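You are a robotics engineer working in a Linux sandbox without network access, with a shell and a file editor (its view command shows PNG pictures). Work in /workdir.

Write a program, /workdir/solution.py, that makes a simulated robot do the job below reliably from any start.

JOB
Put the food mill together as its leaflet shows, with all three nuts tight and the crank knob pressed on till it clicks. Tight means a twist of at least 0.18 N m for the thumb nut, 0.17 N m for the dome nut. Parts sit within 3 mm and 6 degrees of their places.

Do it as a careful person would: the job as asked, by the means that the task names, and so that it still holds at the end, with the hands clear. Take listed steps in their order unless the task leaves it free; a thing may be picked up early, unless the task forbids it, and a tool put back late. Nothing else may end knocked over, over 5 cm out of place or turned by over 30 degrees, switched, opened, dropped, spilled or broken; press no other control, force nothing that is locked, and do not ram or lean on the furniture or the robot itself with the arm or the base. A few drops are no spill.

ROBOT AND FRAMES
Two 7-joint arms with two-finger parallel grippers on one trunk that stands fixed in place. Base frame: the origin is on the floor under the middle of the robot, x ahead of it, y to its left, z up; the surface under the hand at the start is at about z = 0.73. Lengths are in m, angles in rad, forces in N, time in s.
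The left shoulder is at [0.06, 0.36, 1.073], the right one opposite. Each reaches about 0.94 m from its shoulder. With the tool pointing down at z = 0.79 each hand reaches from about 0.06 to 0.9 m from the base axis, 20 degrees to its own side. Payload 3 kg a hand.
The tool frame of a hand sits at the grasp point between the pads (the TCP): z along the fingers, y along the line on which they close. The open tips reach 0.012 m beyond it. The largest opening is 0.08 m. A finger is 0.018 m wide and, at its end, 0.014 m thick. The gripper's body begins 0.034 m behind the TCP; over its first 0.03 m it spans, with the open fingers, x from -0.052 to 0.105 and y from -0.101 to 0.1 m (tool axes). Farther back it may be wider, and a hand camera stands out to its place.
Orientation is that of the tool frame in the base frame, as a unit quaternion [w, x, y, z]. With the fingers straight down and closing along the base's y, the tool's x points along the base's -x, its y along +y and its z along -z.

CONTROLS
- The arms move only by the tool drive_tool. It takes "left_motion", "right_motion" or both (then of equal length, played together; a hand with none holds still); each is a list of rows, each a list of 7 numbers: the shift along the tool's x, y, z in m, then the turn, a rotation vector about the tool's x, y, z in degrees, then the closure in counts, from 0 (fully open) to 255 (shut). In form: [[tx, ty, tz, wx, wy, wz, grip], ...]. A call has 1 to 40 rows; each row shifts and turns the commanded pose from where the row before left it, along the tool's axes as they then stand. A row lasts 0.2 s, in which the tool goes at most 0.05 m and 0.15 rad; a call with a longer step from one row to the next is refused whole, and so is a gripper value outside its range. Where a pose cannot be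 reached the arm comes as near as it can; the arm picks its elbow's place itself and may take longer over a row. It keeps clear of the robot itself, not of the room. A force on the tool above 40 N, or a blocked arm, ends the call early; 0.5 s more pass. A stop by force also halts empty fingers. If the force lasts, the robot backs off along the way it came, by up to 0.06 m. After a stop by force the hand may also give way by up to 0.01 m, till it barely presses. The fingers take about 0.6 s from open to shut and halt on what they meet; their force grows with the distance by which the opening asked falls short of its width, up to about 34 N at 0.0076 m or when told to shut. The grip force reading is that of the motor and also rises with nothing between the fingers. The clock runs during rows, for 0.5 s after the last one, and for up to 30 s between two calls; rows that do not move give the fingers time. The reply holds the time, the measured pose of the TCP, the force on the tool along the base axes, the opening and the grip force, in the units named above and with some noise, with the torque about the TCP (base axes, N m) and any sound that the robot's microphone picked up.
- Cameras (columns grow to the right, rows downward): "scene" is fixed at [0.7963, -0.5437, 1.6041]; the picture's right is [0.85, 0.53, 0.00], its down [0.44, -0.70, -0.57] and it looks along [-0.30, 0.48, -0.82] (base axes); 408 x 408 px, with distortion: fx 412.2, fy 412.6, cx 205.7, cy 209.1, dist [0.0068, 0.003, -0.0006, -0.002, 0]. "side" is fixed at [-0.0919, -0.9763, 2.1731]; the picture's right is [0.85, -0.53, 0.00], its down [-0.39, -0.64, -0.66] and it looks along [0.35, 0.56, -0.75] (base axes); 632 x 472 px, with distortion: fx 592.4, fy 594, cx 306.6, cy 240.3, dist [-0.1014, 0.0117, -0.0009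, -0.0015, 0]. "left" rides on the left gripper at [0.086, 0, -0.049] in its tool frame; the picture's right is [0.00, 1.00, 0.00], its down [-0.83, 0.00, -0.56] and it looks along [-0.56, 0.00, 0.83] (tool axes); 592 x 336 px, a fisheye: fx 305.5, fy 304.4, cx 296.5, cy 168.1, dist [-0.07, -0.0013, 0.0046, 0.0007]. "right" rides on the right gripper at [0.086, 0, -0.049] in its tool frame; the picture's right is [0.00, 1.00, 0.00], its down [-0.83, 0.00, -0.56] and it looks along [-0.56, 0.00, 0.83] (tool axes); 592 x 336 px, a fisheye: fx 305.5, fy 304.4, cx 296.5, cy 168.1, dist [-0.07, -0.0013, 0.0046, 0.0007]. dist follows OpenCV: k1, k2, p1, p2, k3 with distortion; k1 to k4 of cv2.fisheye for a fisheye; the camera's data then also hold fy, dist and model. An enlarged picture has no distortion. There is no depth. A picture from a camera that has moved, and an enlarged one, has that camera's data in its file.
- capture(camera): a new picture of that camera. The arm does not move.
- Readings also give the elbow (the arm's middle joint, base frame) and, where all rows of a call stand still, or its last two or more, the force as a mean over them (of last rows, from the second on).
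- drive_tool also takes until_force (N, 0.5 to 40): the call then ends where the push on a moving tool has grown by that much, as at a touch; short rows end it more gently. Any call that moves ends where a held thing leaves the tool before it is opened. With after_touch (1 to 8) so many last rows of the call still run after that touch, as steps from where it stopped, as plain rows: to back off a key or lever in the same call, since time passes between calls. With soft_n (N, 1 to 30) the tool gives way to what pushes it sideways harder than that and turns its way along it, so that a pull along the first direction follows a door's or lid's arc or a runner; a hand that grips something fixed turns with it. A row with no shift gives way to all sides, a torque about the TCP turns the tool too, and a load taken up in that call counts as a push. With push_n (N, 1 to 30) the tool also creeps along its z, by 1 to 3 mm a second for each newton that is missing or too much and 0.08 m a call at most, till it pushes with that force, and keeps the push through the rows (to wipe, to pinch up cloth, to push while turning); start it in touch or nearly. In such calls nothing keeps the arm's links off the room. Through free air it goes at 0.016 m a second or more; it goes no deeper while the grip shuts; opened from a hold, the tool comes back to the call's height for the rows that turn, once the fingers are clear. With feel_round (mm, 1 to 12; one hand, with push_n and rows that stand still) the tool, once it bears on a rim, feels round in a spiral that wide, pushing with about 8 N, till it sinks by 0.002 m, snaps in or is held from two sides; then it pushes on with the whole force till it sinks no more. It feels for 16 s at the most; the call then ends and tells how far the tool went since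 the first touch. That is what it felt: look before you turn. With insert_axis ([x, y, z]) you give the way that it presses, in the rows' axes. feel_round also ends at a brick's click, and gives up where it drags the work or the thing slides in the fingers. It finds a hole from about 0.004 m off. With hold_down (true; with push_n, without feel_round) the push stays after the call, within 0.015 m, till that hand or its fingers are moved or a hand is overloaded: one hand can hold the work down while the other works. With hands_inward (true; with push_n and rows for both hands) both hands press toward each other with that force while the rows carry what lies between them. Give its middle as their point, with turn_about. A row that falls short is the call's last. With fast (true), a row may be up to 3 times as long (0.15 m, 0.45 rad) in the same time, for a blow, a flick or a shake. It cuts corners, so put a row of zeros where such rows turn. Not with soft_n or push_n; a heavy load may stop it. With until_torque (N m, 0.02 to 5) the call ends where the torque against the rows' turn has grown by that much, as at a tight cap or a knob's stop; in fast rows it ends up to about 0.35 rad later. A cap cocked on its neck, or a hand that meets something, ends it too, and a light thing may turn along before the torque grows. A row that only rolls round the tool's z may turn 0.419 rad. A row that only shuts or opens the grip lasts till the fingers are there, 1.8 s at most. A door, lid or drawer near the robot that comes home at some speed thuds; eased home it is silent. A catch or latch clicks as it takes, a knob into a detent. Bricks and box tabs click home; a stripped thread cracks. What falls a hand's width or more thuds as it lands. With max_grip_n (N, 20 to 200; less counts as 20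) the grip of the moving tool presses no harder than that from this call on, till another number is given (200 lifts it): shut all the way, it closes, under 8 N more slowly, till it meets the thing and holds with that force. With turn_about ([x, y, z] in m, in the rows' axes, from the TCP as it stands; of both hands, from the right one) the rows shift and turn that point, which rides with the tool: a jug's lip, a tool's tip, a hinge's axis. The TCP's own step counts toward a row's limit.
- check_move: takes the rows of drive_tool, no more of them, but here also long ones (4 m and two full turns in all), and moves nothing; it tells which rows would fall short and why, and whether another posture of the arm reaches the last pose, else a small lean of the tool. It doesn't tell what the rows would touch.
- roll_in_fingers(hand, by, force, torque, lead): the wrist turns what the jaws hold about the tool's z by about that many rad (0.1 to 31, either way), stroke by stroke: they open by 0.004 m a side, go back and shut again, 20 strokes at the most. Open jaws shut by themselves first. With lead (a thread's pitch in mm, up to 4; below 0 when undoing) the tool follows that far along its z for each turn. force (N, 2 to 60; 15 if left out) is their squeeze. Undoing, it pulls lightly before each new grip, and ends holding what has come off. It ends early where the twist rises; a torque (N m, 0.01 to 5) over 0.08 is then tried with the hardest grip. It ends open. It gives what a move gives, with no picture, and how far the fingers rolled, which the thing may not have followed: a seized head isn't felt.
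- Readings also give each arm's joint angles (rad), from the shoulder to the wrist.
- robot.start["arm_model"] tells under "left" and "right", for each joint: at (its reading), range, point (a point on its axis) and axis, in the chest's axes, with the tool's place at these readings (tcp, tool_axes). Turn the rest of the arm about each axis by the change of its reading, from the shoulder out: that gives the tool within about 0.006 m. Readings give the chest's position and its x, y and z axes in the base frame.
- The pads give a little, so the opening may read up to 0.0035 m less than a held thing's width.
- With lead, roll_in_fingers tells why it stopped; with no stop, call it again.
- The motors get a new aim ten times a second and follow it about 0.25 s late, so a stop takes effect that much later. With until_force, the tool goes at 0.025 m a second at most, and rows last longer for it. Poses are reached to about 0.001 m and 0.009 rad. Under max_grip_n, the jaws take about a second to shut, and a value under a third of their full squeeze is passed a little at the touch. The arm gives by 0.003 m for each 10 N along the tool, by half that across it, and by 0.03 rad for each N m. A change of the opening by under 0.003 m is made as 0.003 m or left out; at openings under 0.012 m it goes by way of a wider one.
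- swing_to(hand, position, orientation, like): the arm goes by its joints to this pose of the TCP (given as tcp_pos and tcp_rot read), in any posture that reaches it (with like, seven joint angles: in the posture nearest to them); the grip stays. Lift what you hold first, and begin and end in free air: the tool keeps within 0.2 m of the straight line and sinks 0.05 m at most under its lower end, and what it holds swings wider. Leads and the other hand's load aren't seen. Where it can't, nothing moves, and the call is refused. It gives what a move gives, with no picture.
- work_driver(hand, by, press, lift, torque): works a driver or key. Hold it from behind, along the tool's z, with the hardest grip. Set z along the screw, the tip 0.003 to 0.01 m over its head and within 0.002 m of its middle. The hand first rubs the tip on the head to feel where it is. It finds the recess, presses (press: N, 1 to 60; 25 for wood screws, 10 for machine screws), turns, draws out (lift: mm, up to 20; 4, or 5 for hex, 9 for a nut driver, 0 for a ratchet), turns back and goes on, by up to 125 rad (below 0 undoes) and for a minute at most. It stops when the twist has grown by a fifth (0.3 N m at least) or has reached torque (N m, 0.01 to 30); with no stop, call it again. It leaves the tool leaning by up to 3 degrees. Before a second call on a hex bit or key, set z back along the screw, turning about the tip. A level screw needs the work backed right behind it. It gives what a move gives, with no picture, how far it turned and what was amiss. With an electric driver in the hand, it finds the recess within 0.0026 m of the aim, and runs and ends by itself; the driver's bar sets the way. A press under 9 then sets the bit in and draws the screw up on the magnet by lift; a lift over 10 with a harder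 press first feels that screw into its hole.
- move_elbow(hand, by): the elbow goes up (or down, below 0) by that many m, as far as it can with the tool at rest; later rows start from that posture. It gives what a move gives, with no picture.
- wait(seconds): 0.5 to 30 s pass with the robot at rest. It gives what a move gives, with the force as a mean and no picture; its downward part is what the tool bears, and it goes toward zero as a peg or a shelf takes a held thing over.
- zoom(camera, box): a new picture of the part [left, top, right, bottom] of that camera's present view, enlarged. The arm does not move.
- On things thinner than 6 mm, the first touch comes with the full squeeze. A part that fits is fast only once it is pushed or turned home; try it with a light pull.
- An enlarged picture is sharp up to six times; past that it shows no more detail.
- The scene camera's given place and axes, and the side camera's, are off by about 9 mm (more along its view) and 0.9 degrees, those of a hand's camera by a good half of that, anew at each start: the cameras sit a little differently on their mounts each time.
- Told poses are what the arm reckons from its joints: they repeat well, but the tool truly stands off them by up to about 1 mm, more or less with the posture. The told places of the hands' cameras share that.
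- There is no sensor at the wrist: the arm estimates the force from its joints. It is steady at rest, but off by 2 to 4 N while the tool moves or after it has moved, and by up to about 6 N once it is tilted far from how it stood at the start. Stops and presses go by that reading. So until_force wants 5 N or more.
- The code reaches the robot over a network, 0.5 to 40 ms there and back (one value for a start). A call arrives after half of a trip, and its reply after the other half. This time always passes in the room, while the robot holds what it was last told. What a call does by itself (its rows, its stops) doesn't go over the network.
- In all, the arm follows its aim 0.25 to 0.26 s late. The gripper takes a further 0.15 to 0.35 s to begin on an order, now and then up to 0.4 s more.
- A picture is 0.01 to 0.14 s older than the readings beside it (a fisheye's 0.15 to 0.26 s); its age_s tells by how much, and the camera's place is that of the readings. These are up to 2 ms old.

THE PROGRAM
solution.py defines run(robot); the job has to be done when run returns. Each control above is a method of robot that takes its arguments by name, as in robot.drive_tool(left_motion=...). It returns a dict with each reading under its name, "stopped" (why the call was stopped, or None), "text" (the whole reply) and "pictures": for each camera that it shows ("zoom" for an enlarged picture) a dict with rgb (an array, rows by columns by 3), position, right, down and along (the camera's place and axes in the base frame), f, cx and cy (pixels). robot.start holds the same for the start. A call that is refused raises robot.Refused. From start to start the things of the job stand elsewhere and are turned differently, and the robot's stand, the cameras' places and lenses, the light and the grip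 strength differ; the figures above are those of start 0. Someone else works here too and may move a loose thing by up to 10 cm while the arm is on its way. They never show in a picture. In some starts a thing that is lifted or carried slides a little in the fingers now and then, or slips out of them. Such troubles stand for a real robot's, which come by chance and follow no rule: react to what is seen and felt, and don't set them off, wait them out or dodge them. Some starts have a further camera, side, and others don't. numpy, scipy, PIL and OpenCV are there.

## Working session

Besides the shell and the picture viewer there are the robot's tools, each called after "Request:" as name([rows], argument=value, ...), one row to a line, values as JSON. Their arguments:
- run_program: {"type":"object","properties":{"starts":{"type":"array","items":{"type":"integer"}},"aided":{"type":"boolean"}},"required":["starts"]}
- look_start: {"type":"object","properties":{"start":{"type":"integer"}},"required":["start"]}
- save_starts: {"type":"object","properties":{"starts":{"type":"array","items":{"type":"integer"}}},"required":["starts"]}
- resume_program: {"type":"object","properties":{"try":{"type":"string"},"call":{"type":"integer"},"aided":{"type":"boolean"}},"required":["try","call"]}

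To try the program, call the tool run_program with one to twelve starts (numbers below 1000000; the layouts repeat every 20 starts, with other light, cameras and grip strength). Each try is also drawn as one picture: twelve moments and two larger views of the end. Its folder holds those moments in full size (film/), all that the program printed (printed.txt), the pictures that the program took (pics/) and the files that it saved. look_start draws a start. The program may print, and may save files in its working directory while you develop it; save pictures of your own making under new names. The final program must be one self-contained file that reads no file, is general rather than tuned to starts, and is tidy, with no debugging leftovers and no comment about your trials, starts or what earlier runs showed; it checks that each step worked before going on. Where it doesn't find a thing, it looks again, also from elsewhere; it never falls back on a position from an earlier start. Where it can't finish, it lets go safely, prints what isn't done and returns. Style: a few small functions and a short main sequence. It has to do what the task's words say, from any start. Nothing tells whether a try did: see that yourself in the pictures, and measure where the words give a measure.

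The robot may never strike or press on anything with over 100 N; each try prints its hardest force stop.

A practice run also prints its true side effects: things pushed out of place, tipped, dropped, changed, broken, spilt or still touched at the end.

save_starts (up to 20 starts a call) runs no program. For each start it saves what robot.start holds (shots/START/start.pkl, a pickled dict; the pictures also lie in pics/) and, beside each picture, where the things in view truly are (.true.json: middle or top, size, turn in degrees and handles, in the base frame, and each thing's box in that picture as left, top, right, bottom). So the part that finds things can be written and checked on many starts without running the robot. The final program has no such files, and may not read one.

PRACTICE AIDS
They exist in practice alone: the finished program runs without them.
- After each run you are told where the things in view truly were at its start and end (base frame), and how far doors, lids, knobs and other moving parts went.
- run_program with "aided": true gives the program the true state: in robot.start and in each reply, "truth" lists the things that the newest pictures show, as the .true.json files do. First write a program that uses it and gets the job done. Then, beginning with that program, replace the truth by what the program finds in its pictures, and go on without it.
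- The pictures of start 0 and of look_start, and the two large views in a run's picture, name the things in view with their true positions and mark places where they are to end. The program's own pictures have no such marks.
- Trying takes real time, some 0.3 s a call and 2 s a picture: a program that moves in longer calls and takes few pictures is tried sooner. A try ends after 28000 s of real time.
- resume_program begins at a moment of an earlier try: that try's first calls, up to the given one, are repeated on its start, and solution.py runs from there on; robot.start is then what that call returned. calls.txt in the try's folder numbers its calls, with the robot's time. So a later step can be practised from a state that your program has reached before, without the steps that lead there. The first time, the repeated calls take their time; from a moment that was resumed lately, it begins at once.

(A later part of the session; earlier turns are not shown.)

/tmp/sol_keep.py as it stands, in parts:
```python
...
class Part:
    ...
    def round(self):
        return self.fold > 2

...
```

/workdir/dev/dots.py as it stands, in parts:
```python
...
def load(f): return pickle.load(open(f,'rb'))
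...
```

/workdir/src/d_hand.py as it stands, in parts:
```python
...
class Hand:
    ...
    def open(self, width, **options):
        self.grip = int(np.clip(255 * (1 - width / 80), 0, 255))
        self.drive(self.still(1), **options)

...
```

Request:
run_program(starts=[123,124,126,128,130,131,133,134])

```text
start 123: the program ran to its end; ended at 1871 s after 538 calls; force stops 0; side effects: none; picture: runs/070_start123/film.png
truly, at the start (base frame, m): mill hopper middle [0.482, -0.29, 0.799], turned -92.0 degrees; sieve disc middle [0.575, 0.075, 0.757], turned 90.0 degrees; paddle rotor middle [0.575, -0.075, 0.797], turned -90.0 degrees; cross bar middle [0.475, 0.0, 0.751], turned -90.0 degrees; bearing bush middle [0.429, -0.143, 0.747], turned -86.0 degrees; crank arm middle [0.4, 0.133, 0.759], turned -52.0 degrees; thumb nut middle [0.402, 0.002, 0.747], turned -2.0 degrees; thumb nut middle [0.301, 0.119, 0.737], turned -15.0 degrees; dome nut middle [0.304, -0.046, 0.744], turned 170.0 degrees; crank knob middle [0.41, -0.045, 0.761], turned 90.0 degrees; shaker beaker middle [0.53, 0.22, 0.796], turned -90.0 degrees; mill parts board middle [0.48, 0.0, 0.744], turned -90.0 degrees; tea towel middle [0.438, -0.579, 0.759], its own corners [[0.588, -0.533, 0.737], [0.45, -0.557, 0.737], [0.318, -0.653, 0.748], [0.409, -0.592, 0.788]], 19% lying open; wooden tray middle [0.46, -0.555, 0.747], turned -90.0 degrees; sealing ring middle [0.427, 0.225, 0.75], turned 90.0 degrees; gravy shaker leaflet middle [0.844, 0.22, 0.863], turned -90.0 degrees
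truly, at the end (base frame, m): mill hopper middle [0.482, -0.29, 0.799], turned -92.0 degrees; sieve disc middle [0.516, -0.291, 0.787], turned 56.0 degrees; paddle rotor middle [0.518, -0.291, 0.835], turned -94.0 degrees; cross bar middle [0.518, -0.291, 0.856], turned -92.0 degrees; bearing bush middle [0.519, -0.29, 0.861], turned -56.0 degrees; crank arm middle [0.554, -0.289, 0.882], turned 2.0 degrees; thumb nut middle [0.521, -0.191, 0.866], turned -58.0 degrees; thumb nut middle [0.513, -0.391, 0.866], turned -47.0 degrees; dome nut middle [0.521, -0.29, 0.887], turned -81.0 degrees; crank knob middle [0.589, -0.288, 0.896], turned 59.0 degrees; tea towel middle [0.438, -0.579, 0.759], its own corners [[0.588, -0.533, 0.737], [0.45, -0.557, 0.737], [0.318, -0.653, 0.748], [0.409, -0.592, 0.788]], 19% lying open; lamb patty middle [0.417, 0.557, 0.747], turned 90.0 degrees; mushroom cap middle [0.42, 0.661, 0.745], turned -170.0 degrees; topping board middle [0.317, 0.715, 0.735], turned -90.0 degrees; wooden tray middle [0.46, -0.555, 0.747], turned -90.0 degrees; lamb patty middle [0.5, 0.557, 0.747], turned 160.0 degrees
The food mill is assembled.

start 124: the program ran to its end; ended at 1898 s after 561 calls; force stops 0; side effects: none; picture: runs/070_start124/film.png
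truly, at the start (base frame, m): mill hopper middle [0.614, -0.242, 0.799], turned -90.0 degrees; sieve disc middle [0.723, 0.126, 0.757], turned 90.0 degrees; paddle rotor middle [0.723, -0.024, 0.797], turned -90.0 degrees; cross bar middle [0.623, 0.051, 0.751], turned -90.0 degrees; bearing bush middle [0.558, -0.059, 0.747], turned 90.0 degrees; crank arm middle [0.585, 0.217, 0.755], turned 40.0 degrees; thumb nut middle [0.443, 0.183, 0.737], turned 133.0 degrees; thumb nut middle [0.486, 0.103, 0.747], turned -98.0 degrees; dome nut middle [0.472, 0.008, 0.748], turned 110.0 degrees; crank knob middle [0.558, 0.006, 0.761], turned 90.0 degrees; shaker beaker middle [0.68, 0.27, 0.796], turned -90.0 degrees; mill parts board middle [0.628, 0.051, 0.744], turned -90.0 degrees; sealing ring middle [0.575, 0.276, 0.75], turned 90.0 degrees; mixing wheel middle [0.49, 0.276, 0.754], turned 90.0 degrees; shaker lid middle [0.575, 0.369, 0.766], turned 90.0 degrees; drying board middle [0.535, 0.321, 0.739], turned -90.0 degrees
truly, at the end (base frame, m): mill hopper middle [0.613, -0.242, 0.799], turned -89.0 degrees; sieve disc middle [0.647, -0.242, 0.787], turned -61.0 degrees; paddle rotor middle [0.649, -0.241, 0.835], turned -93.0 degrees; cross bar middle [0.649, -0.241, 0.856], turned -89.0 degrees; bearing bush middle [0.65, -0.241, 0.861], turned 18.0 degrees; crank arm middle [0.686, -0.239, 0.882], turned 3.0 degrees; thumb nut middle [0.649, -0.342, 0.866], turned 131.0 degrees; thumb nut middle [0.648, -0.142, 0.866], turned -134.0 degrees; dome nut middle [0.652, -0.241, 0.887], turned -24.0 degrees; crank knob middle [0.721, -0.237, 0.896], turned 73.0 degrees; goat cheese round middle [0.467, 0.639, 0.748], turned 90.0 degrees; goat cheese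 round middle [0.467, 0.573, 0.748], turned 90.0 degrees; goat cheese round middle [0.467, 0.705, 0.748], turned 90.0 degrees; topping board middle [0.467, 0.765, 0.735], turned -90.0 degrees; lamb patty middle [0.567, 0.607, 0.747], turned 90.0 degrees; tea towel middle [0.588, -0.529, 0.759], its own corners [[0.738, -0.483, 0.737], [0.6, -0.507, 0.737], [0.468, -0.603, 0.748], [0.559, -0.542, 0.788]], 19% lying open
The food mill is assembled.

start 126: the program ran to its end; ended at 2205 s after 663 calls; force stops 0; side effects: none; picture: runs/070_start126/film.png
truly, at the start (base frame, m): mill hopper middle [0.502, -0.14, 0.799], turned -90.0 degrees; sieve disc middle [0.575, 0.225, 0.757], turned 90.0 degrees; paddle rotor middle [0.575, 0.075, 0.797], turned -90.0 degrees; cross bar middle [0.475, 0.15, 0.751], turned -90.0 degrees; bearing bush middle [0.41, 0.04, 0.747], turned 90.0 degrees; crank arm middle [0.426, 0.313, 0.745], turned 178.0 degrees; thumb nut middle [0.343, 0.286, 0.747], turned -109.0 degrees; thumb nut middle [0.301, 0.202, 0.742], turned 87.0 degrees; dome nut middle [0.282, 0.078, 0.738], turned 79.0 degrees; crank knob middle [0.41, 0.105, 0.761], turned 90.0 degrees; food mill leaflet middle [0.793, -0.154, 0.863], turned -91.0 degrees; shaker beaker middle [0.53, 0.37, 0.796], turned -90.0 degrees; gravy shaker leaflet middle [0.844, 0.37, 0.863], turned -90.0 degrees; sealing ring middle [0.427, 0.375, 0.75], turned 90.0 degrees; wooden tray middle [0.46, -0.405, 0.747], turned -90.0 degrees; tea towel middle [0.438, -0.429, 0.759], its own corners [[0.587, -0.384, 0.737], [0.45, -0.407, 0.737], [0.318, -0.503, 0.748], [0.409, -0.442, 0.788]], 19% lying open
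truly, at the end (base frame, m): mill hopper middle [0.502, -0.14, 0.799], turned -89.0 degrees; sieve disc middle [0.536, -0.14, 0.787], turned 69.0 degrees; paddle rotor middle [0.538, -0.139, 0.835], turned -91.0 degrees; cross bar middle [0.538, -0.139, 0.856], turned -90.0 degrees; bearing bush middle [0.539, -0.139, 0.861], turned 18.0 degrees; crank arm middle [0.574, -0.136, 0.882], turned 4.0 degrees; thumb nut middle [0.536, -0.039, 0.866], turned -173.0 degrees; thumb nut middle [0.538, -0.239, 0.866], turned 108.0 degrees; dome nut middle [0.541, -0.139, 0.887], turned 143.0 degrees; crank knob middle [0.609, -0.134, 0.896], turned 52.0 degrees; goat cheese round middle [0.317, 0.673, 0.748], turned 90.0 degrees; goat cheese round middle [0.317, 0.739, 0.748], turned 90.0 degrees; lamb patty middle [0.417, 0.707, 0.747], turned 90.0 degrees; shaker lid middle [0.427, 0.468, 0.766], turned 90.0 degrees; spout cap middle [0.342, 0.46, 0.748], turned 90.0 degrees; goat cheese round middle [0.317, 0.805, 0.748], turned 90.0 degrees
The food mill is assembled.

start 128: the program ran to its end; ended at 2052 s after 636 calls; force stops 0; side effects: none; picture: runs/070_start128/film.png
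truly, at the start (base frame, m): mill hopper middle [0.575, -0.243, 0.799], turned -90.0 degrees; sieve disc middle [0.656, 0.141, 0.757], turned 96.0 degrees; paddle rotor middle [0.67, -0.009, 0.797], turned -84.0 degrees; cross bar middle [0.564, 0.056, 0.751], turned -84.0 degrees; bearing bush middle [0.51, -0.06, 0.747], turned 96.0 degrees; crank arm middle [0.5, 0.147, 0.763], turned 122.0 degrees; thumb nut middle [0.395, -0.033, 0.742], turned -88.0 degrees; thumb nut middle [0.412, 0.093, 0.747], turned 15.0 degrees; dome nut middle [0.431, 0.179, 0.748], turned -67.0 degrees; crank knob middle [0.503, 0.005, 0.761], turned 96.0 degrees; shaker beaker middle [0.63, 0.27, 0.796], turned -90.0 degrees; sealing ring middle [0.527, 0.275, 0.75], turned 90.0 degrees; mill parts board middle [0.569, 0.057, 0.744], turned -84.0 degrees; shaker lid middle [0.527, 0.368, 0.766], turned 90.0 degrees; mixing wheel middle [0.442, 0.275, 0.754], turned 90.0 degrees; drying board middle [0.487, 0.32, 0.739], turned -90.0 degrees
truly, at the end (base frame, m): mill hopper middle [0.577, -0.244, 0.799], turned -91.0 degrees; sieve disc middle [0.611, -0.245, 0.787], turned 67.0 degrees; paddle rotor middle [0.612, -0.245, 0.835], turned -98.0 degrees; cross bar middle [0.612, -0.246, 0.856], turned -91.0 degrees; bearing bush middle [0.613, -0.245, 0.861], turned 17.0 degrees; crank arm middle [0.649, -0.247, 0.882], turned -3.0 degrees; thumb nut middle [0.61, -0.345, 0.866], turned 73.0 degrees; thumb nut middle [0.614, -0.145, 0.866], turned 30.0 degrees; dome nut middle [0.615, -0.245, 0.887], turned 142.0 degrees; crank knob middle [0.683, -0.248, 0.896], turned 72.0 degrees; goat cheese round middle [0.417, 0.639, 0.748], turned 90.0 degrees; goat cheese round middle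 [0.417, 0.573, 0.748], turned 90.0 degrees; goat cheese round middle [0.417, 0.705, 0.748], turned 90.0 degrees; lamb patty middle [0.517, 0.607, 0.747], turned 90.0 degrees; tomato slice middle [0.417, 0.784, 0.746], turned 140.0 degrees; topping board middle [0.417, 0.765, 0.735], turned -90.0 degrees
Trouble: the paddle rotor has slipped out of the fingers.
Trouble: the paddle rotor has slipped out of the fingers.
The food mill is assembled.

start 130: the program ran to its end; ended at 2573 s after 791 calls; force stops 0; side effects: none; picture: runs/070_start130/film.png
truly, at the start (base frame, m): mill hopper middle [0.477, -0.231, 0.799], turned -90.0 degrees; sieve disc middle [0.575, 0.125, 0.757], turned 90.0 degrees; paddle rotor middle [0.561, 0.002, 0.791], turned -170.0 degrees; cross bar middle [0.475, 0.05, 0.751], turned -90.0 degrees; bearing bush middle [0.421, -0.087, 0.747], turned 101.0 degrees; crank arm middle [0.389, 0.071, 0.758], turned 133.0 degrees; thumb nut middle [0.294, 0.172, 0.737], turned -133.0 degrees; thumb nut middle [0.433, 0.203, 0.742], turned 1.0 degrees; dome nut middle [0.28, 0.086, 0.738], turned 26.0 degrees; crank knob middle [0.427, -0.017, 0.753], turned -55.0 degrees; shaker beaker middle [0.53, 0.27, 0.796], turned -90.0 degrees; sealing ring middle [0.427, 0.275, 0.75], turned 90.0 degrees; gravy shaker leaflet middle [0.844, 0.27, 0.863], turned -90.0 degrees; mill parts board middle [0.48, 0.05, 0.744], turned -90.0 degrees; shaker lid middle [0.427, 0.368, 0.766], turned 90.0 degrees; tea towel middle [0.438, -0.529, 0.759], its own corners [[0.587, -0.484, 0.737], [0.45, -0.507, 0.737], [0.318, -0.603, 0.748], [0.409, -0.542, 0.788]], 19% lying open
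truly, at the end (base frame, m): mill hopper middle [0.477, -0.231, 0.799], turned -90.0 degrees; sieve disc middle [0.511, -0.231, 0.787], turned 54.0 degrees; paddle rotor middle [0.513, -0.231, 0.835], turned 86.0 degrees; cross bar middle [0.513, -0.23, 0.856], turned -90.0 degrees; bearing bush middle [0.514, -0.231, 0.861], turned -18.0 degrees; crank arm middle [0.55, -0.229, 0.882], turned 2.0 degrees; thumb nut middle [0.513, -0.131, 0.866], turned 88.0 degrees; thumb nut middle [0.512, -0.331, 0.866], turned 35.0 degrees; dome nut middle [0.516, -0.231, 0.887], turned -21.0 degrees; crank knob middle [0.585, -0.228, 0.896], turned 48.0 degrees; goat cheese round middle [0.317, 0.639, 0.748], turned 90.0 degrees; goat cheese round middle [0.317, 0.573, 0.748], turned 90.0 degrees; goat cheese round middle [0.317, 0.705, 0.748], turned 90.0 degrees; lamb patty middle [0.417, 0.607, 0.747], turned 90.0 degrees; tea towel middle [0.438, -0.529, 0.759], its own corners [[0.587, -0.484, 0.737], [0.45, -0.507, 0.737], [0.318, -0.603, 0.748], [0.409, -0.542, 0.788]], 19% lying open; mushroom cap middle [0.42, 0.711, 0.745], turned -170.0 degrees
Trouble: the paddle rotor has slipped out of the fingers.
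Trouble: the bearing bush has been moved.
Trouble: the dome nut has slipped out of the fingers.
Trouble: the crank knob has slipped out of the fingers.
The food mill is assembled.

start 131: the program ran to its end; ended at 2477 s after 811 calls; force stops 0; side effects: none; picture: runs/070_start131/film.png
truly, at the start (base frame, m): mill hopper middle [0.467, -0.148, 0.799], turned -92.0 degrees; sieve disc middle [0.525, 0.225, 0.757], turned 90.0 degrees; paddle rotor middle [0.525, 0.075, 0.797], turned -90.0 degrees; cross bar middle [0.425, 0.15, 0.751], turned -90.0 degrees; bearing bush middle [0.364, -0.004, 0.741], turned 121.0 degrees; crank arm middle [0.336, 0.153, 0.755], turned -6.0 degrees; thumb nut middle [0.284, 0.31, 0.742], turned 7.0 degrees; thumb nut middle [0.295, 0.208, 0.747], turned -79.0 degrees; dome nut middle [0.252, 0.135, 0.743], turned -93.0 degrees; crank knob middle [0.36, 0.105, 0.761], turned 90.0 degrees; shaker beaker middle [0.48, 0.37, 0.796], turned -90.0 degrees; gravy shaker leaflet middle [0.794, 0.37, 0.863], turned -90.0 degrees; food mill leaflet middle [0.777, -0.077, 0.863], turned -88.0 degrees; mill parts board middle [0.43, 0.15, 0.744], turned -90.0 degrees; sealing ring middle [0.377, 0.375, 0.75], turned 90.0 degrees; shaker lid middle [0.377, 0.468, 0.766], turned 90.0 degrees
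truly, at the end (base frame, m): mill hopper middle [0.467, -0.148, 0.799], turned -91.0 degrees; sieve disc middle [0.503, -0.149, 0.787], turned 72.0 degrees; paddle rotor middle [0.503, -0.149, 0.835], turned -90.0 degrees; cross bar middle [0.504, -0.149, 0.856], turned -91.0 degrees; bearing bush middle [0.503, -0.149, 0.86], turned 61.0 degrees; crank arm middle [0.396, 0.158, 0.755], turned -5.0 degrees; thumb nut middle [0.204, -0.098, 0.053], turned -118.0 degrees; thumb nut middle [0.505, -0.048, 0.866], turned -62.0 degrees; dome nut middle [0.252, 0.135, 0.743], turned -93.0 degrees; crank knob middle [0.36, 0.105, 0.761], turned 90.0 degrees; goat cheese round middle [0.267, 0.673, 0.748], turned 90.0 degrees; lamb patty middle [0.367, 0.707, 0.747], turned 90.0 degrees; shaker lid middle [0.377, 0.468, 0.766], turned 90.0 degrees; goat cheese round middle [0.267, 0.739, 0.748], turned 90.0 degrees; lamb patty middle [0.45, 0.707, 0.747], turned 160.0 degrees; spout cap middle [0.292, 0.46, 0.748], turned 90.0 degrees
Trouble: the thumb nut has slipped out of the fingers.
Trouble: the thumb nut has been moved.
Trouble: the thumb nut is nowhere to be seen.
Trouble: the thumb nut is nowhere to be seen.
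Trouble: the thumb nut is nowhere to be seen.
Trouble: the thumb nut is nowhere to be seen.
Trouble: the thumb nut is nowhere to be seen.
Giving up: the thumb nut could not be fitted. Not fitted: thumb nut, crank arm, dome nut, crank knob

start 133: the program ran to its end; ended at 1924 s after 560 calls; force stops 0; side effects: none; picture: runs/070_start133/film.png
truly, at the start (base frame, m): mill hopper middle [0.527, -0.189, 0.799], turned 97.0 degrees; sieve disc middle [0.675, 0.175, 0.757], turned 90.0 degrees; paddle rotor middle [0.675, 0.025, 0.797], turned -90.0 degrees; cross bar middle [0.575, 0.1, 0.751], turned -90.0 degrees; bearing bush middle [0.528, -0.001, 0.747], turned -24.0 degrees; crank arm middle [0.436, 0.112, 0.755], turned -36.0 degrees; thumb nut middle [0.457, 0.018, 0.747], turned -129.0 degrees; thumb nut middle [0.395, -0.019, 0.737], turned -121.0 degrees; dome nut middle [0.409, 0.254, 0.743], turned -142.0 degrees; crank knob middle [0.51, 0.055, 0.761], turned 90.0 degrees; shaker beaker middle [0.63, 0.32, 0.796], turned -90.0 degrees; sealing ring middle [0.527, 0.325, 0.75], turned 90.0 degrees; mixing wheel middle [0.442, 0.325, 0.754], turned 90.0 degrees; mill parts board middle [0.58, 0.1, 0.744], turned -90.0 degrees; shaker lid middle [0.527, 0.418, 0.766], turned 90.0 degrees; drying board middle [0.487, 0.37, 0.739], turned -90.0 degrees
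truly, at the end (base frame, m): mill hopper middle [0.526, -0.19, 0.799], turned 96.0 degrees; sieve disc middle [0.491, -0.194, 0.787], turned 55.0 degrees; paddle rotor middle [0.491, -0.194, 0.835], turned -89.0 degrees; cross bar middle [0.491, -0.192, 0.856], turned -84.0 degrees; bearing bush middle [0.49, -0.193, 0.861], turned -52.0 degrees; crank arm middle [0.456, -0.198, 0.882], turned -173.0 degrees; thumb nut middle [0.501, -0.293, 0.866], turned 171.0 degrees; thumb nut middle [0.479, -0.094, 0.866], turned -73.0 degrees; dome nut middle [0.489, -0.193, 0.887], turned 46.0 degrees; crank knob middle [0.421, -0.202, 0.898], turned 72.0 degrees; goat cheese round middle [0.417, 0.623, 0.748], turned 90.0 degrees; goat cheese round middle [0.417, 0.689, 0.748], turned 90.0 degrees; goat cheese round middle [0.417, 0.755, 0.748], turned 90.0 degrees; lamb patty middle [0.517, 0.657, 0.747], turned 90.0 degrees; spout cap middle [0.442, 0.41, 0.748], turned 90.0 degrees; tomato slice middle [0.417, 0.834, 0.746], turned 140.0 degrees
Trouble: the crank arm is not yet home.
The food mill is assembled.

start 134: the program ran to its end; ended at 2316 s after 701 calls; force stops 0; side effects: none; picture: runs/070_start134/film.png
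truly, at the start (base frame, m): mill hopper middle [0.507, -0.196, 0.799], turned -87.0 degrees; sieve disc middle [0.575, 0.175, 0.757], turned 90.0 degrees; paddle rotor middle [0.575, 0.025, 0.797], turned -90.0 degrees; cross bar middle [0.475, 0.1, 0.751], turned -90.0 degrees; bearing bush middle [0.488, -0.043, 0.747], turned -167.0 degrees; crank arm middle [0.402, 0.221, 0.762], turned 149.0 degrees; thumb nut middle [0.319, 0.233, 0.747], turned 122.0 degrees; thumb nut middle [0.319, -0.015, 0.747], turned -114.0 degrees; dome nut middle [0.293, 0.051, 0.738], turned -133.0 degrees; crank knob middle [0.426, 0.04, 0.753], turned 67.0 degrees; shaker beaker middle [0.53, 0.32, 0.796], turned -90.0 degrees; mill parts board middle [0.48, 0.1, 0.744], turned -90.0 degrees; gravy shaker leaflet middle [0.844, 0.32, 0.863], turned -90.0 degrees; sealing ring middle [0.427, 0.325, 0.75], turned 90.0 degrees; food mill leaflet middle [0.865, -0.221, 0.863], turned -81.0 degrees; shaker lid middle [0.427, 0.418, 0.766], turned 90.0 degrees
truly, at the end (base frame, m): mill hopper middle [0.507, -0.197, 0.799], turned -87.0 degrees; sieve disc middle [0.541, -0.196, 0.787], turned 75.0 degrees; paddle rotor middle [0.543, -0.196, 0.835], turned -88.0 degrees; cross bar middle [0.543, -0.196, 0.856], turned -86.0 degrees; bearing bush middle [0.544, -0.195, 0.861], turned -122.0 degrees; crank arm middle [0.579, -0.191, 0.882], turned 7.0 degrees; thumb nut middle [0.548, -0.295, 0.866], turned 76.0 degrees; thumb nut middle [0.536, -0.095, 0.866], turned -132.0 degrees; dome nut middle [0.546, -0.195, 0.887], turned 74.0 degrees; crank knob middle [0.614, -0.186, 0.896], turned -6.0 degrees; goat cheese round middle [0.317, 0.623, 0.748], turned 90.0 degrees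; goat cheese round middle [0.317, 0.689, 0.748], turned 90.0 degrees; lamb patty middle [0.417, 0.657, 0.747], turned 90.0 degrees; goat cheese round middle [0.317, 0.755, 0.748], turned 90.0 degrees; tea towel middle [0.438, -0.479, 0.759], its own corners [[0.588, -0.433, 0.737], [0.45, -0.457, 0.737], [0.318, -0.553, 0.748], [0.409, -0.492, 0.788]], 19% lying open; lamb patty middle [0.5, 0.657, 0.747], turned 160.0 degrees
Trouble: the dome nut has slipped out of the fingers.
Trouble: the crank knob has been moved.
The food mill is assembled.
```

View /workdir/runs/070_start131/film.png

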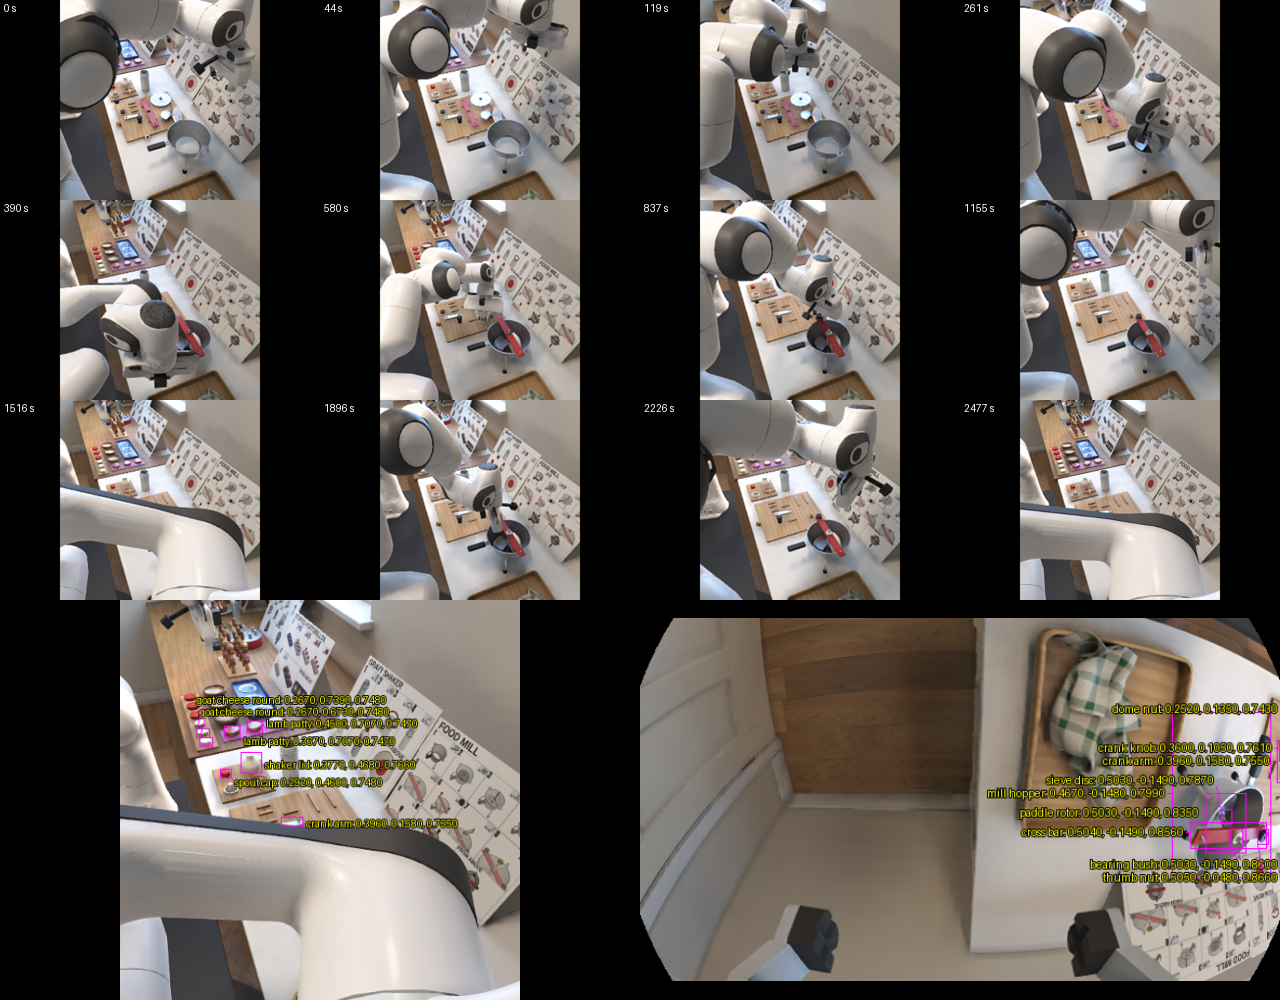

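```bash
cd /workdir && awk '$1>=225 && $1<=400 {printf "%s/%d:%s ", $1, $2, substr($4,1,2); for(i=5;i<=NF;i++) printf "%s ", $i}' runs/070_start131/calls.txt | cut -c1-3500; echo; ls runs/070_start131/pics | grep png | tr '\n' ' ' | cut -c1-1800; sed -n '/^def locate/,/^def /p;/^def pick/,/^def /p;/^def in_hand/,/^def /p' solution.py
```

```text
225/597:zo 226/627:ch 227/627:ch 228/628:dr 229/633:dr 230/633:zo 231/635:dr 232/638:dr 233/639:dr 234/642:dr 235/642:zo 236/642:dr 237/646:dr 238/646:zo 239/647:dr 240/647:zo 241/649:dr 242/654:dr 243/655:dr 244/657:dr 245/658:dr 246/659:ch 247/661:dr 248/661:zo 249/661:zo 250/661:ch 251/665:dr 252/665:zo 253/665:zo 254/682:dr 255/683:sw 256/683:ch 257/690:dr 258/690:zo 259/690:ch 260/695:dr 261/695:zo 262/710:ch 263/710:ch 264/710:dr 265/714:dr 266/714:zo 267/716:dr 268/719:dr 269/721:dr 270/723:dr 271/723:zo 272/724:dr 273/728:dr 274/728:zo 275/729:dr 276/729:zo 277/732:dr 278/733:dr 279/734:dr 280/736:dr 281/737:dr 282/738:dr 283/740:dr 284/741:dr 285/742:dr 286/744:dr 287/745:dr 288/746:dr 289/748:dr 290/749:dr 291/750:dr 292/751:dr 293/753:dr 294/754:dr 295/755:dr 296/757:dr 297/758:dr 298/759:dr 299/761:dr 300/762:dr 301/763:dr 302/765:dr 303/766:dr 304/769:dr 305/789:ro 306/793:dr 307/813:ro 308/817:dr 309/836:ro 310/840:dr 311/860:ro 312/864:dr 313/884:ro 314/888:dr 315/907:ro 316/911:dr 317/931:ro 318/935:dr 319/958:ro 320/962:dr 321/969:ro 322/971:dr 323/978:ro 324/981:dr 325/983:dr 326/983:ch 327/987:dr 328/987:zo 329/987:zo 330/987:ch 331/991:dr 332/992:zo 333/992:zo 334/1005:ch 335/1010:dr 336/1010:zo 337/1010:ch 338/1015:dr 339/1015:zo 340/1031:dr 341/1032:sw 342/1032:ch 343/1032:ch 344/1032:ch 345/1032:ch 346/1038:ch 347/1039:dr 348/1046:dr 349/1046:zo 350/1048:dr 351/1052:dr 352/1053:dr 353/1055:dr 354/1055:zo 355/1056:dr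 356/1062:ch 357/1065:dr 358/1066:dr 359/1071:dr 360/1074:sw 361/1074:ch 362/1078:dr 363/1078:zo 364/1079:zo 365/1079:ch 366/1083:dr 367/1083:zo 368/1083:zo 369/1085:ch 370/1090:dr 371/1090:zo 372/1091:ch 373/1095:dr 374/1095:zo 375/1111:dr 376/1112:sw 377/1114:dr 378/1121:dr 379/1121:zo 380/1125:dr 381/1125:zo 382/1128:dr 383/1128:zo 384/1132:dr 385/1132:zo 386/1136:dr 387/1136:zo 388/1141:dr 389/1142:sw 390/1143:dr 391/1151:dr 392/1151:zo 393/1154:dr 394/1154:zo 395/1158:dr 396/1158:zo 397/1162:dr 398/1162:zo 399/1166:dr 400/1166:zo 

000_left.png 000_right.png 000_scene.png 000_side.png 001_zoom.png 002_zoom.png 003_zoom.png 004_zoom.png 011_zoom.png 013_zoom.png 016_zoom.png 018_zoom.png 021_zoom.png 028_zoom.png 030_zoom.png 033_zoom.png 035_zoom.png 038_zoom.png 042_zoom.png 043_zoom.png 047_zoom.png 048_zoom.png 055_zoom.png 058_zoom.png 064_zoom.png 070_zoom.png 074_zoom.png 076_zoom.png 085_zoom.png 086_zoom.png 089_zoom.png 090_zoom.png 094_zoom.png 097_zoom.png 103_zoom.png 109_zoom.png 112_zoom.png 114_zoom.png 123_zoom.png 124_zoom.png 127_zoom.png 128_zoom.png 132_zoom.png 135_zoom.png 141_zoom.png 146_zoom.png 149_zoom.png 151_zoom.png 160_zoom.png 161_zoom.png 165_zoom.png 166_zoom.png 183_zoom.png 189_zoom.png 193_zoom.png 196_zoom.png 202_zoom.png 204_zoom.png 206_zoom.png 209_zoom.png 211_zoom.png 216_zoom.png 218_zoom.png 221_zoom.png 223_zoom.png 225_zoom.png 229_zoom.png 232_zoom.png 238_zoom.png 243_zoom.png 254_zoom.png 257_zoom.png 263_zoom.png 268_zoom.png 271_zoom.png 273_zoom.png 282_zoom.png 283_zoom.png 286_zoom.png 287_zoom.png 292_zoom.png 295_zoom.png 301_zoom.png 306_zoom.png 309_zoom.png 311_zoom.png 369_zoom.png 370_zoom.png 373_zoom.png 374_zoom.png 377_zoom.png 380_zoom.png 391_zoom.png 396_zoom.png 405_zoom.png 406_zoom.png 409_zoom.png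 410_zoom.png 413_zoom.png 417_zoom.png 422_zoom.png 424_zoom.png 426_zoom.png 428_zoom.png 430_zoom.png 435_zoom.png 438_zoom.png 440_zoom.png 442_zoom.png 444_zoom.png 447_zoom.png 450_zoom.png 460_zoom.png 467_zoom.png 468_zoom.png 471_zoom.png 472_zoom.png 475_zoom.png 478_zoom.png 483_zoom.png 486_zoom.png 488_zoom.png 490_zoom.png 492_zoom.png 497_zoom.png 499_zoom.png 501_zoom.png 503_zoom.png 505_zoom.png 508_zoom.png 512_zoom.png 515_zoom.png 518_zoom.png 521_zoom.png 524_zoom.png 528_zoom.png 531_zoom.png 534_zoom.png 537_
def locate(bench, part, last_seen):
    """Finds a loose part: where it was last seen, else where the survey shows it, else by a new survey."""
    def guesses():
        if last_seen is not None:
            yield last_seen
        else:
            yield from bench.sightings(part)[:2]
        bench.survey()
        yield from bench.sightings(part)[:5]

    for guess in guesses():
        with suppress(Trouble):
            pose, share, views = inspect(bench, part, guess)
            if share > 0.6 and tinted(part, pose, views * 2) > 0.5 and lowest(part.shape, pose) > TABLE - 8:
                return pose, views
    raise Trouble(f'the {part.name} is nowhere to be seen')


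def look_at_mill(bench, part):
def in_hand(bench, hand):
    """Measures anew how the load lies in the fingers."""
    part, held = hand.load.part, hand.load.held
    view = hand.look(moved(hand.pose, (10, 0, 18)), min(part.shape.radius + 12, 70))
    hand.drive(hand.still(1))
    if abs(hand.opening - hand.load.width) > 4.5:
        raise Trouble(f'the {part.name} has slipped out of the fingers')
    poses = [hand.pose @ shift(z=7.5) @ turn(y=pitch) @ shift(z=-7.5) @ held for pitch in range(-24, 25, 6)]
    offsets = grid(np.arange(-8, 8.1), [-1, 0, 1], np.arange(-4, 12.1)) @ hand.pose[:3, :3].T
    pose, share = best_fit(part.shape, poses, [view], offsets, 3, screens=bench.screens())
    if part.round:
        pose = placed(tipping((hand.pose @ held)[:3, 2], pose[:3, 2]) @ hand.pose @ held, pose[:3, 3])
    if share < 0.45:
        raise Trouble(f'the {part.name} cannot be made out in the fingers')
    hand.load.held = inv(hand.pose) @ pose


# ---------------------------------------------------------------- choosing a grip

SPARE = 9  # how much wider than a part the fingers open
PITCHES = -26, 50  # how far the hand can lean with its fingertips on the bench


@dataclass
class Grip:
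    """A way to take a part: the tool's pose, and the part's pose in the tool frame."""
    part: Part
    hand: Hand
    tool: np.ndarray
    held: np.ndarray
    width: float
    skew: float
    cant: float
    cost: float


def lowest_tip(tool, opening):
def pick(bench, grip, views):
    """Takes the part and lifts it."""
    part, hand, pose = grip.part, grip.hand, grip.tool @ grip.held
    bench.misses.append(grip)
    hand.open(grip.width + SPARE)
    hand.travel(grip.tool @ shift(z=-45))
    view = hand.look(pose[:3, 3], min(part.shape.radius + 8, 70))
    now, _ = refine(part.shape, pose, [*views, view], 2, 0.4)
    _, share = refine(part.shape, now, [view], 1.5, 0.5)
    if share < 0.45:
        raise Trouble(f'the {part.name} has been moved')
    tool = shift(*now[:3, 3] - pose[:3, 3]) @ grip.tool
    hand.move(tool @ shift(z=-22), stride=12, until_force=8)
    hand.feel(tool)
    if apart(hand.pose, tool) > 4:
        raise Trouble(f'the fingers met something on the way to the {part.name}')
    hand.load = replace(grip, tool=hand.pose, held=inv(hand.pose) @ placed(pose, now[:3, 3]))
    hand.open(0)
    bench.forget(part, pose)
    out = shift(*way_out(bench, part, pose)) @ hand.pose
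    hand.move(shift(z=8) @ hand.pose, shift(z=8) @ out, shift(z=30) @ out, stride=8)
    in_hand(bench, hand)
    bench.misses.clear()


def release(hand):
```

```bash
cd /workdir && python - <<'P'
import cv2, json, numpy as np
ims=[]
for n in (377,380,391,396,405,406,409,410,413,417):
    im=cv2.resize(cv2.imread(f'runs/070_start131/pics/{n:03d}_zoom.png'),(256,256))
    j=json.load(open(f'runs/070_start131/pics/{n:03d}_zoom.json'))
    cv2.putText(im,str(n),(5,20),0,0.6,(0,255,0),2); ims.append(im)
    print(n, np.round(j['position'],3), np.round(j['along'],2), round(j['f']))
cv2.imwrite('v/fail131.png',np.vstack([np.hstack(ims[:5]),np.hstack(ims[5:])]))
P
```

```text
377 [0.278 0.207 0.924] [ 0.03  0.48 -0.88] 1684
380 [0.182 0.316 0.925] [ 0.49 -0.03 -0.87] 1687
391 [0.294 0.418 0.824] [-0.09 -0.74 -0.66] 1607
396 [0.283 0.408 0.811] [-0.09 -0.74 -0.66] 916
405 [ 0.349 -0.219  1.137] [ 0.44  0.21 -0.87] 590
406 [ 0.349 -0.219  1.137] [ 0.44  0.21 -0.87] 1702
409 [ 0.565 -0.294  1.137] [-0.21  0.44 -0.87] 596
410 [ 0.565 -0.294  1.137] [-0.21  0.44 -0.87] 1538
413 [0.269 0.206 0.923] [ 0.07  0.48 -0.87] 1687
417 [0.388 0.295 0.925] [-0.49  0.07 -0.87] 1687
```

View /workdir/v/fail131.png

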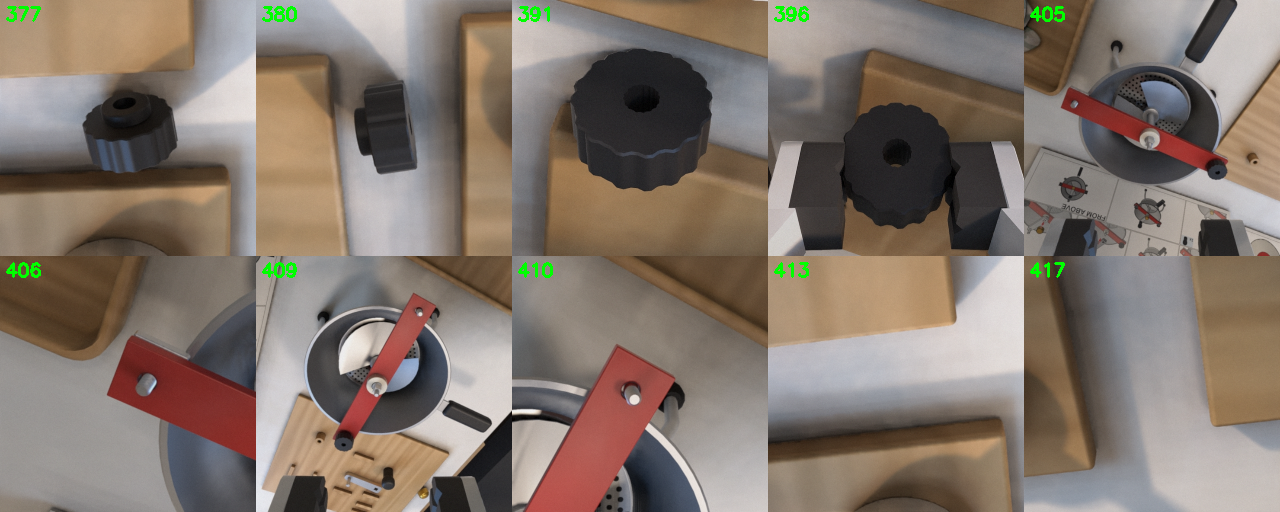

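```bash
cd /workdir && awk '$1>=400 && $1<=432 {printf "%s/%d:%s ", $1, $2, substr($4,1,2)}' runs/070_start131/calls.txt; echo; python - <<'P'
import cv2, json, numpy as np
ims=[]
for n in (424,426,428,430,444,447,450,460,475,478):
    im=cv2.resize(cv2.imread(f'runs/070_start131/pics/{n:03d}_zoom.png'),(256,256))
    j=json.load(open(f'runs/070_start131/pics/{n:03d}_zoom.json'))
    cv2.putText(im,str(n),(5,20),0,0.6,(0,255,0),2); ims.append(im)
    p,a=np.array(j['position']),np.array(j['along'])
    print(n, np.round(p,3), np.round(a,2), round(j['f']), 'aim', np.round(p+a*(0.743-p[2])/a[2],3))
cv2.imwrite('v/fail131b.png',np.vstack([np.hstack(ims[:5]),np.hstack(ims[5:])]))
P
```

```text
400/1166:zo 401/1185:ch 402/1190:dr 403/1190:zo 404/1190:ch 405/1196:dr 406/1196:zo 407/1206:ch 408/1206:ch 409/1210:dr 410/1212:sw 411/1212:ch 412/1217:ch 413/1218:dr 414/1227:dr 415/1227:zo 416/1229:dr 417/1230:dr 418/1238:dr 419/1240:sw 420/1240:ch 421/1244:dr 422/1244:zo 423/1244:zo 424/1244:ch 425/1248:dr 426/1248:zo 427/1248:zo 428/1250:ch 429/1255:dr 430/1255:zo 431/1255:ch 432/1260:dr 
424 [0.727 0.352 1.205] [-0.34 -0.23 -0.91] 390 aim [0.556 0.235 0.743]
426 [0.496 0.437 1.204] [ 0.1  -0.4  -0.91] 390 aim [0.548 0.234 0.743]
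428 [0.339 0.248 1.205] [ 0.41 -0.03 -0.91] 388 aim [0.544 0.233 0.743]
430 [0.461 0.036 1.206] [ 0.18  0.37 -0.91] 392 aim [0.551 0.221 0.743]
444 [0.46  0.093 1.205] [ 0.18 -0.37 -0.91] 390 aim [ 0.549 -0.093  0.743]
447 [ 0.3   -0.315  0.928] [ 0.34 -0.35 -0.87] 1689 aim [ 0.373 -0.388  0.743]
450 [ 0.346 -0.486  0.928] [ 0.12  0.47 -0.87] 1687 aim [ 0.372 -0.387  0.743]
460 [ 0.263 -0.415  0.809] [ 0.93  0.03 -0.36] 1611 aim [ 0.433 -0.409  0.743]
475 [ 0.29  -0.418  0.952] [ 0.48  0.06 -0.87] 1687 aim [ 0.405 -0.404  0.743]
478 [ 0.379 -0.305  0.95 ] [ 0.06 -0.49 -0.87] 1687 aim [ 0.393 -0.42   0.743]
```

View /workdir/v/fail131b.png

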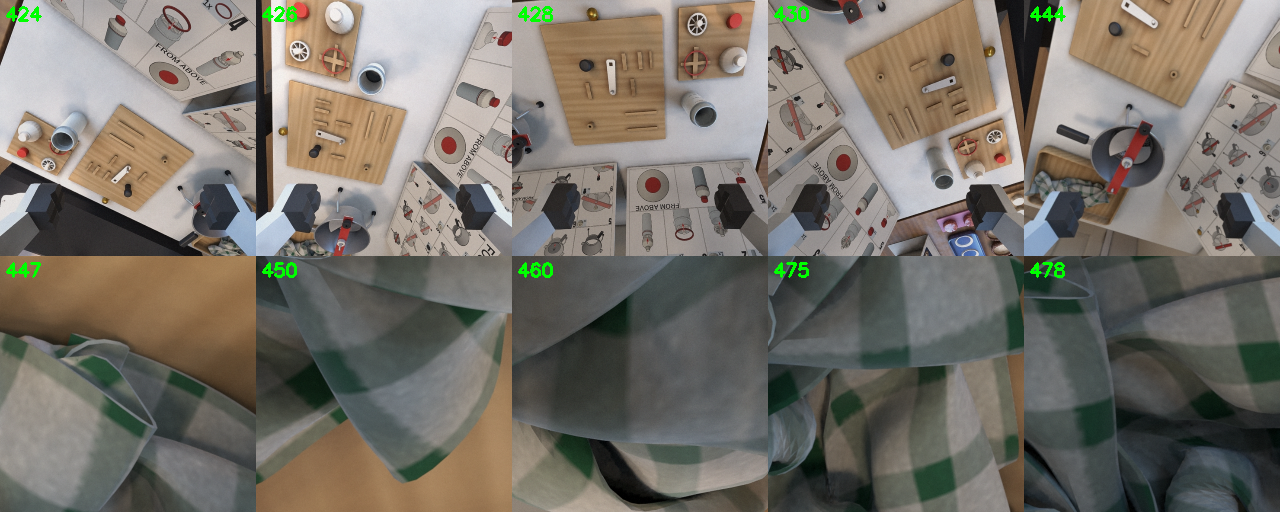

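```bash
cd /workdir && md5sum solution.py runs/069_start115/solution.py runs/070_start134/solution.py && grep -nE "truth|pickle|np\.load|imread|imwrite|[^.f] open\(|note\(|dump\(" solution.py; grep -n "  # \|^# [a-zA-Z]" solution.py; grep -l "slipped" runs/069_*/printed.txt runs/070_*/printed.txt; grep -l "met something" runs/069_*/printed.txt runs/070_*/printed.txt; grep -l "is assembled" runs/069_*/printed.txt runs/070_*/printed.txt | wc -l
```

```text
29aebb8163b3406c74f7f17b20357065  solution.py
29aebb8163b3406c74f7f17b20357065  runs/069_start115/solution.py
29aebb8163b3406c74f7f17b20357065  runs/070_start134/solution.py
217:    sketches: list  # the orientations in which it is first looked for
218:    rests: list  # the orientations that it may lie in
219:    seat: np.ndarray  # its pose in the hopper's frame
220:    host: 'Part' = None  # the part that it sits on
221:    holds: list = ()  # where the pads may take it to fit it, and how wide it is there
222:    entry: float = 0  # how far over its seat it first meets the mill
223:    proud: float = 1.5  # how far over its seat it may stop when it is set on
224:    spare_holds: list = ()  # where else they may take it to lay it down anew
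225:    fold: int = 12  # in how many ways it fits its seat
226:    skew: int = 0  # how far the hand may lean against it while fitting it
227:    topples: int = 40  # the tilt beyond which it does not fall back on its foot
228:    floors: tuple = (TABLE, BOARD + 8)  # the range of heights that its lowest edge may have
440:FULL_GRIP = 200  # the limit in N that leaves the jaws their whole strength
815:        self.turns = itertools.cycle((0, 10, 20, 5, 15))  # so that a second look is not the same as the first
839:        if paddle_rotor not in self.fitted:  # its thin, mirroring shaft does not show in the cloud
1001:    if part is sieve_disc:  # the mirroring wall blurs its height, and the bare ledge looks like its rim
1033:SPARE = 9  # how much wider than a part the fingers open
1034:PITCHES = -26, 50  # how far the hand can lean with its fingertips on the bench
1302:    if by > 2:  # over a long turn the hand centres itself on the nut
1312:    for _ in range(2):  # the twist is felt only roughly, so the nut is drawn up till the fingers slip on it
1356:    detour = tool_pose((560, 260, 1050), way)  # the straight way passes too near the left shoulder
1364:        for _ in range(2 * tight):  # this smooth nut needs a firmer squeeze
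1369:    if tight:  # the crank is turned to where the knob is easy to press on
runs/069_start115/printed.txt
runs/069_start120/printed.txt
runs/069_start129/printed.txt
runs/070_start128/printed.txt
runs/070_start130/printed.txt
runs/070_start131/printed.txt
runs/070_start134/printed.txt
runs/069_start120/printed.txt
runs/069_start129/printed.txt
15
```

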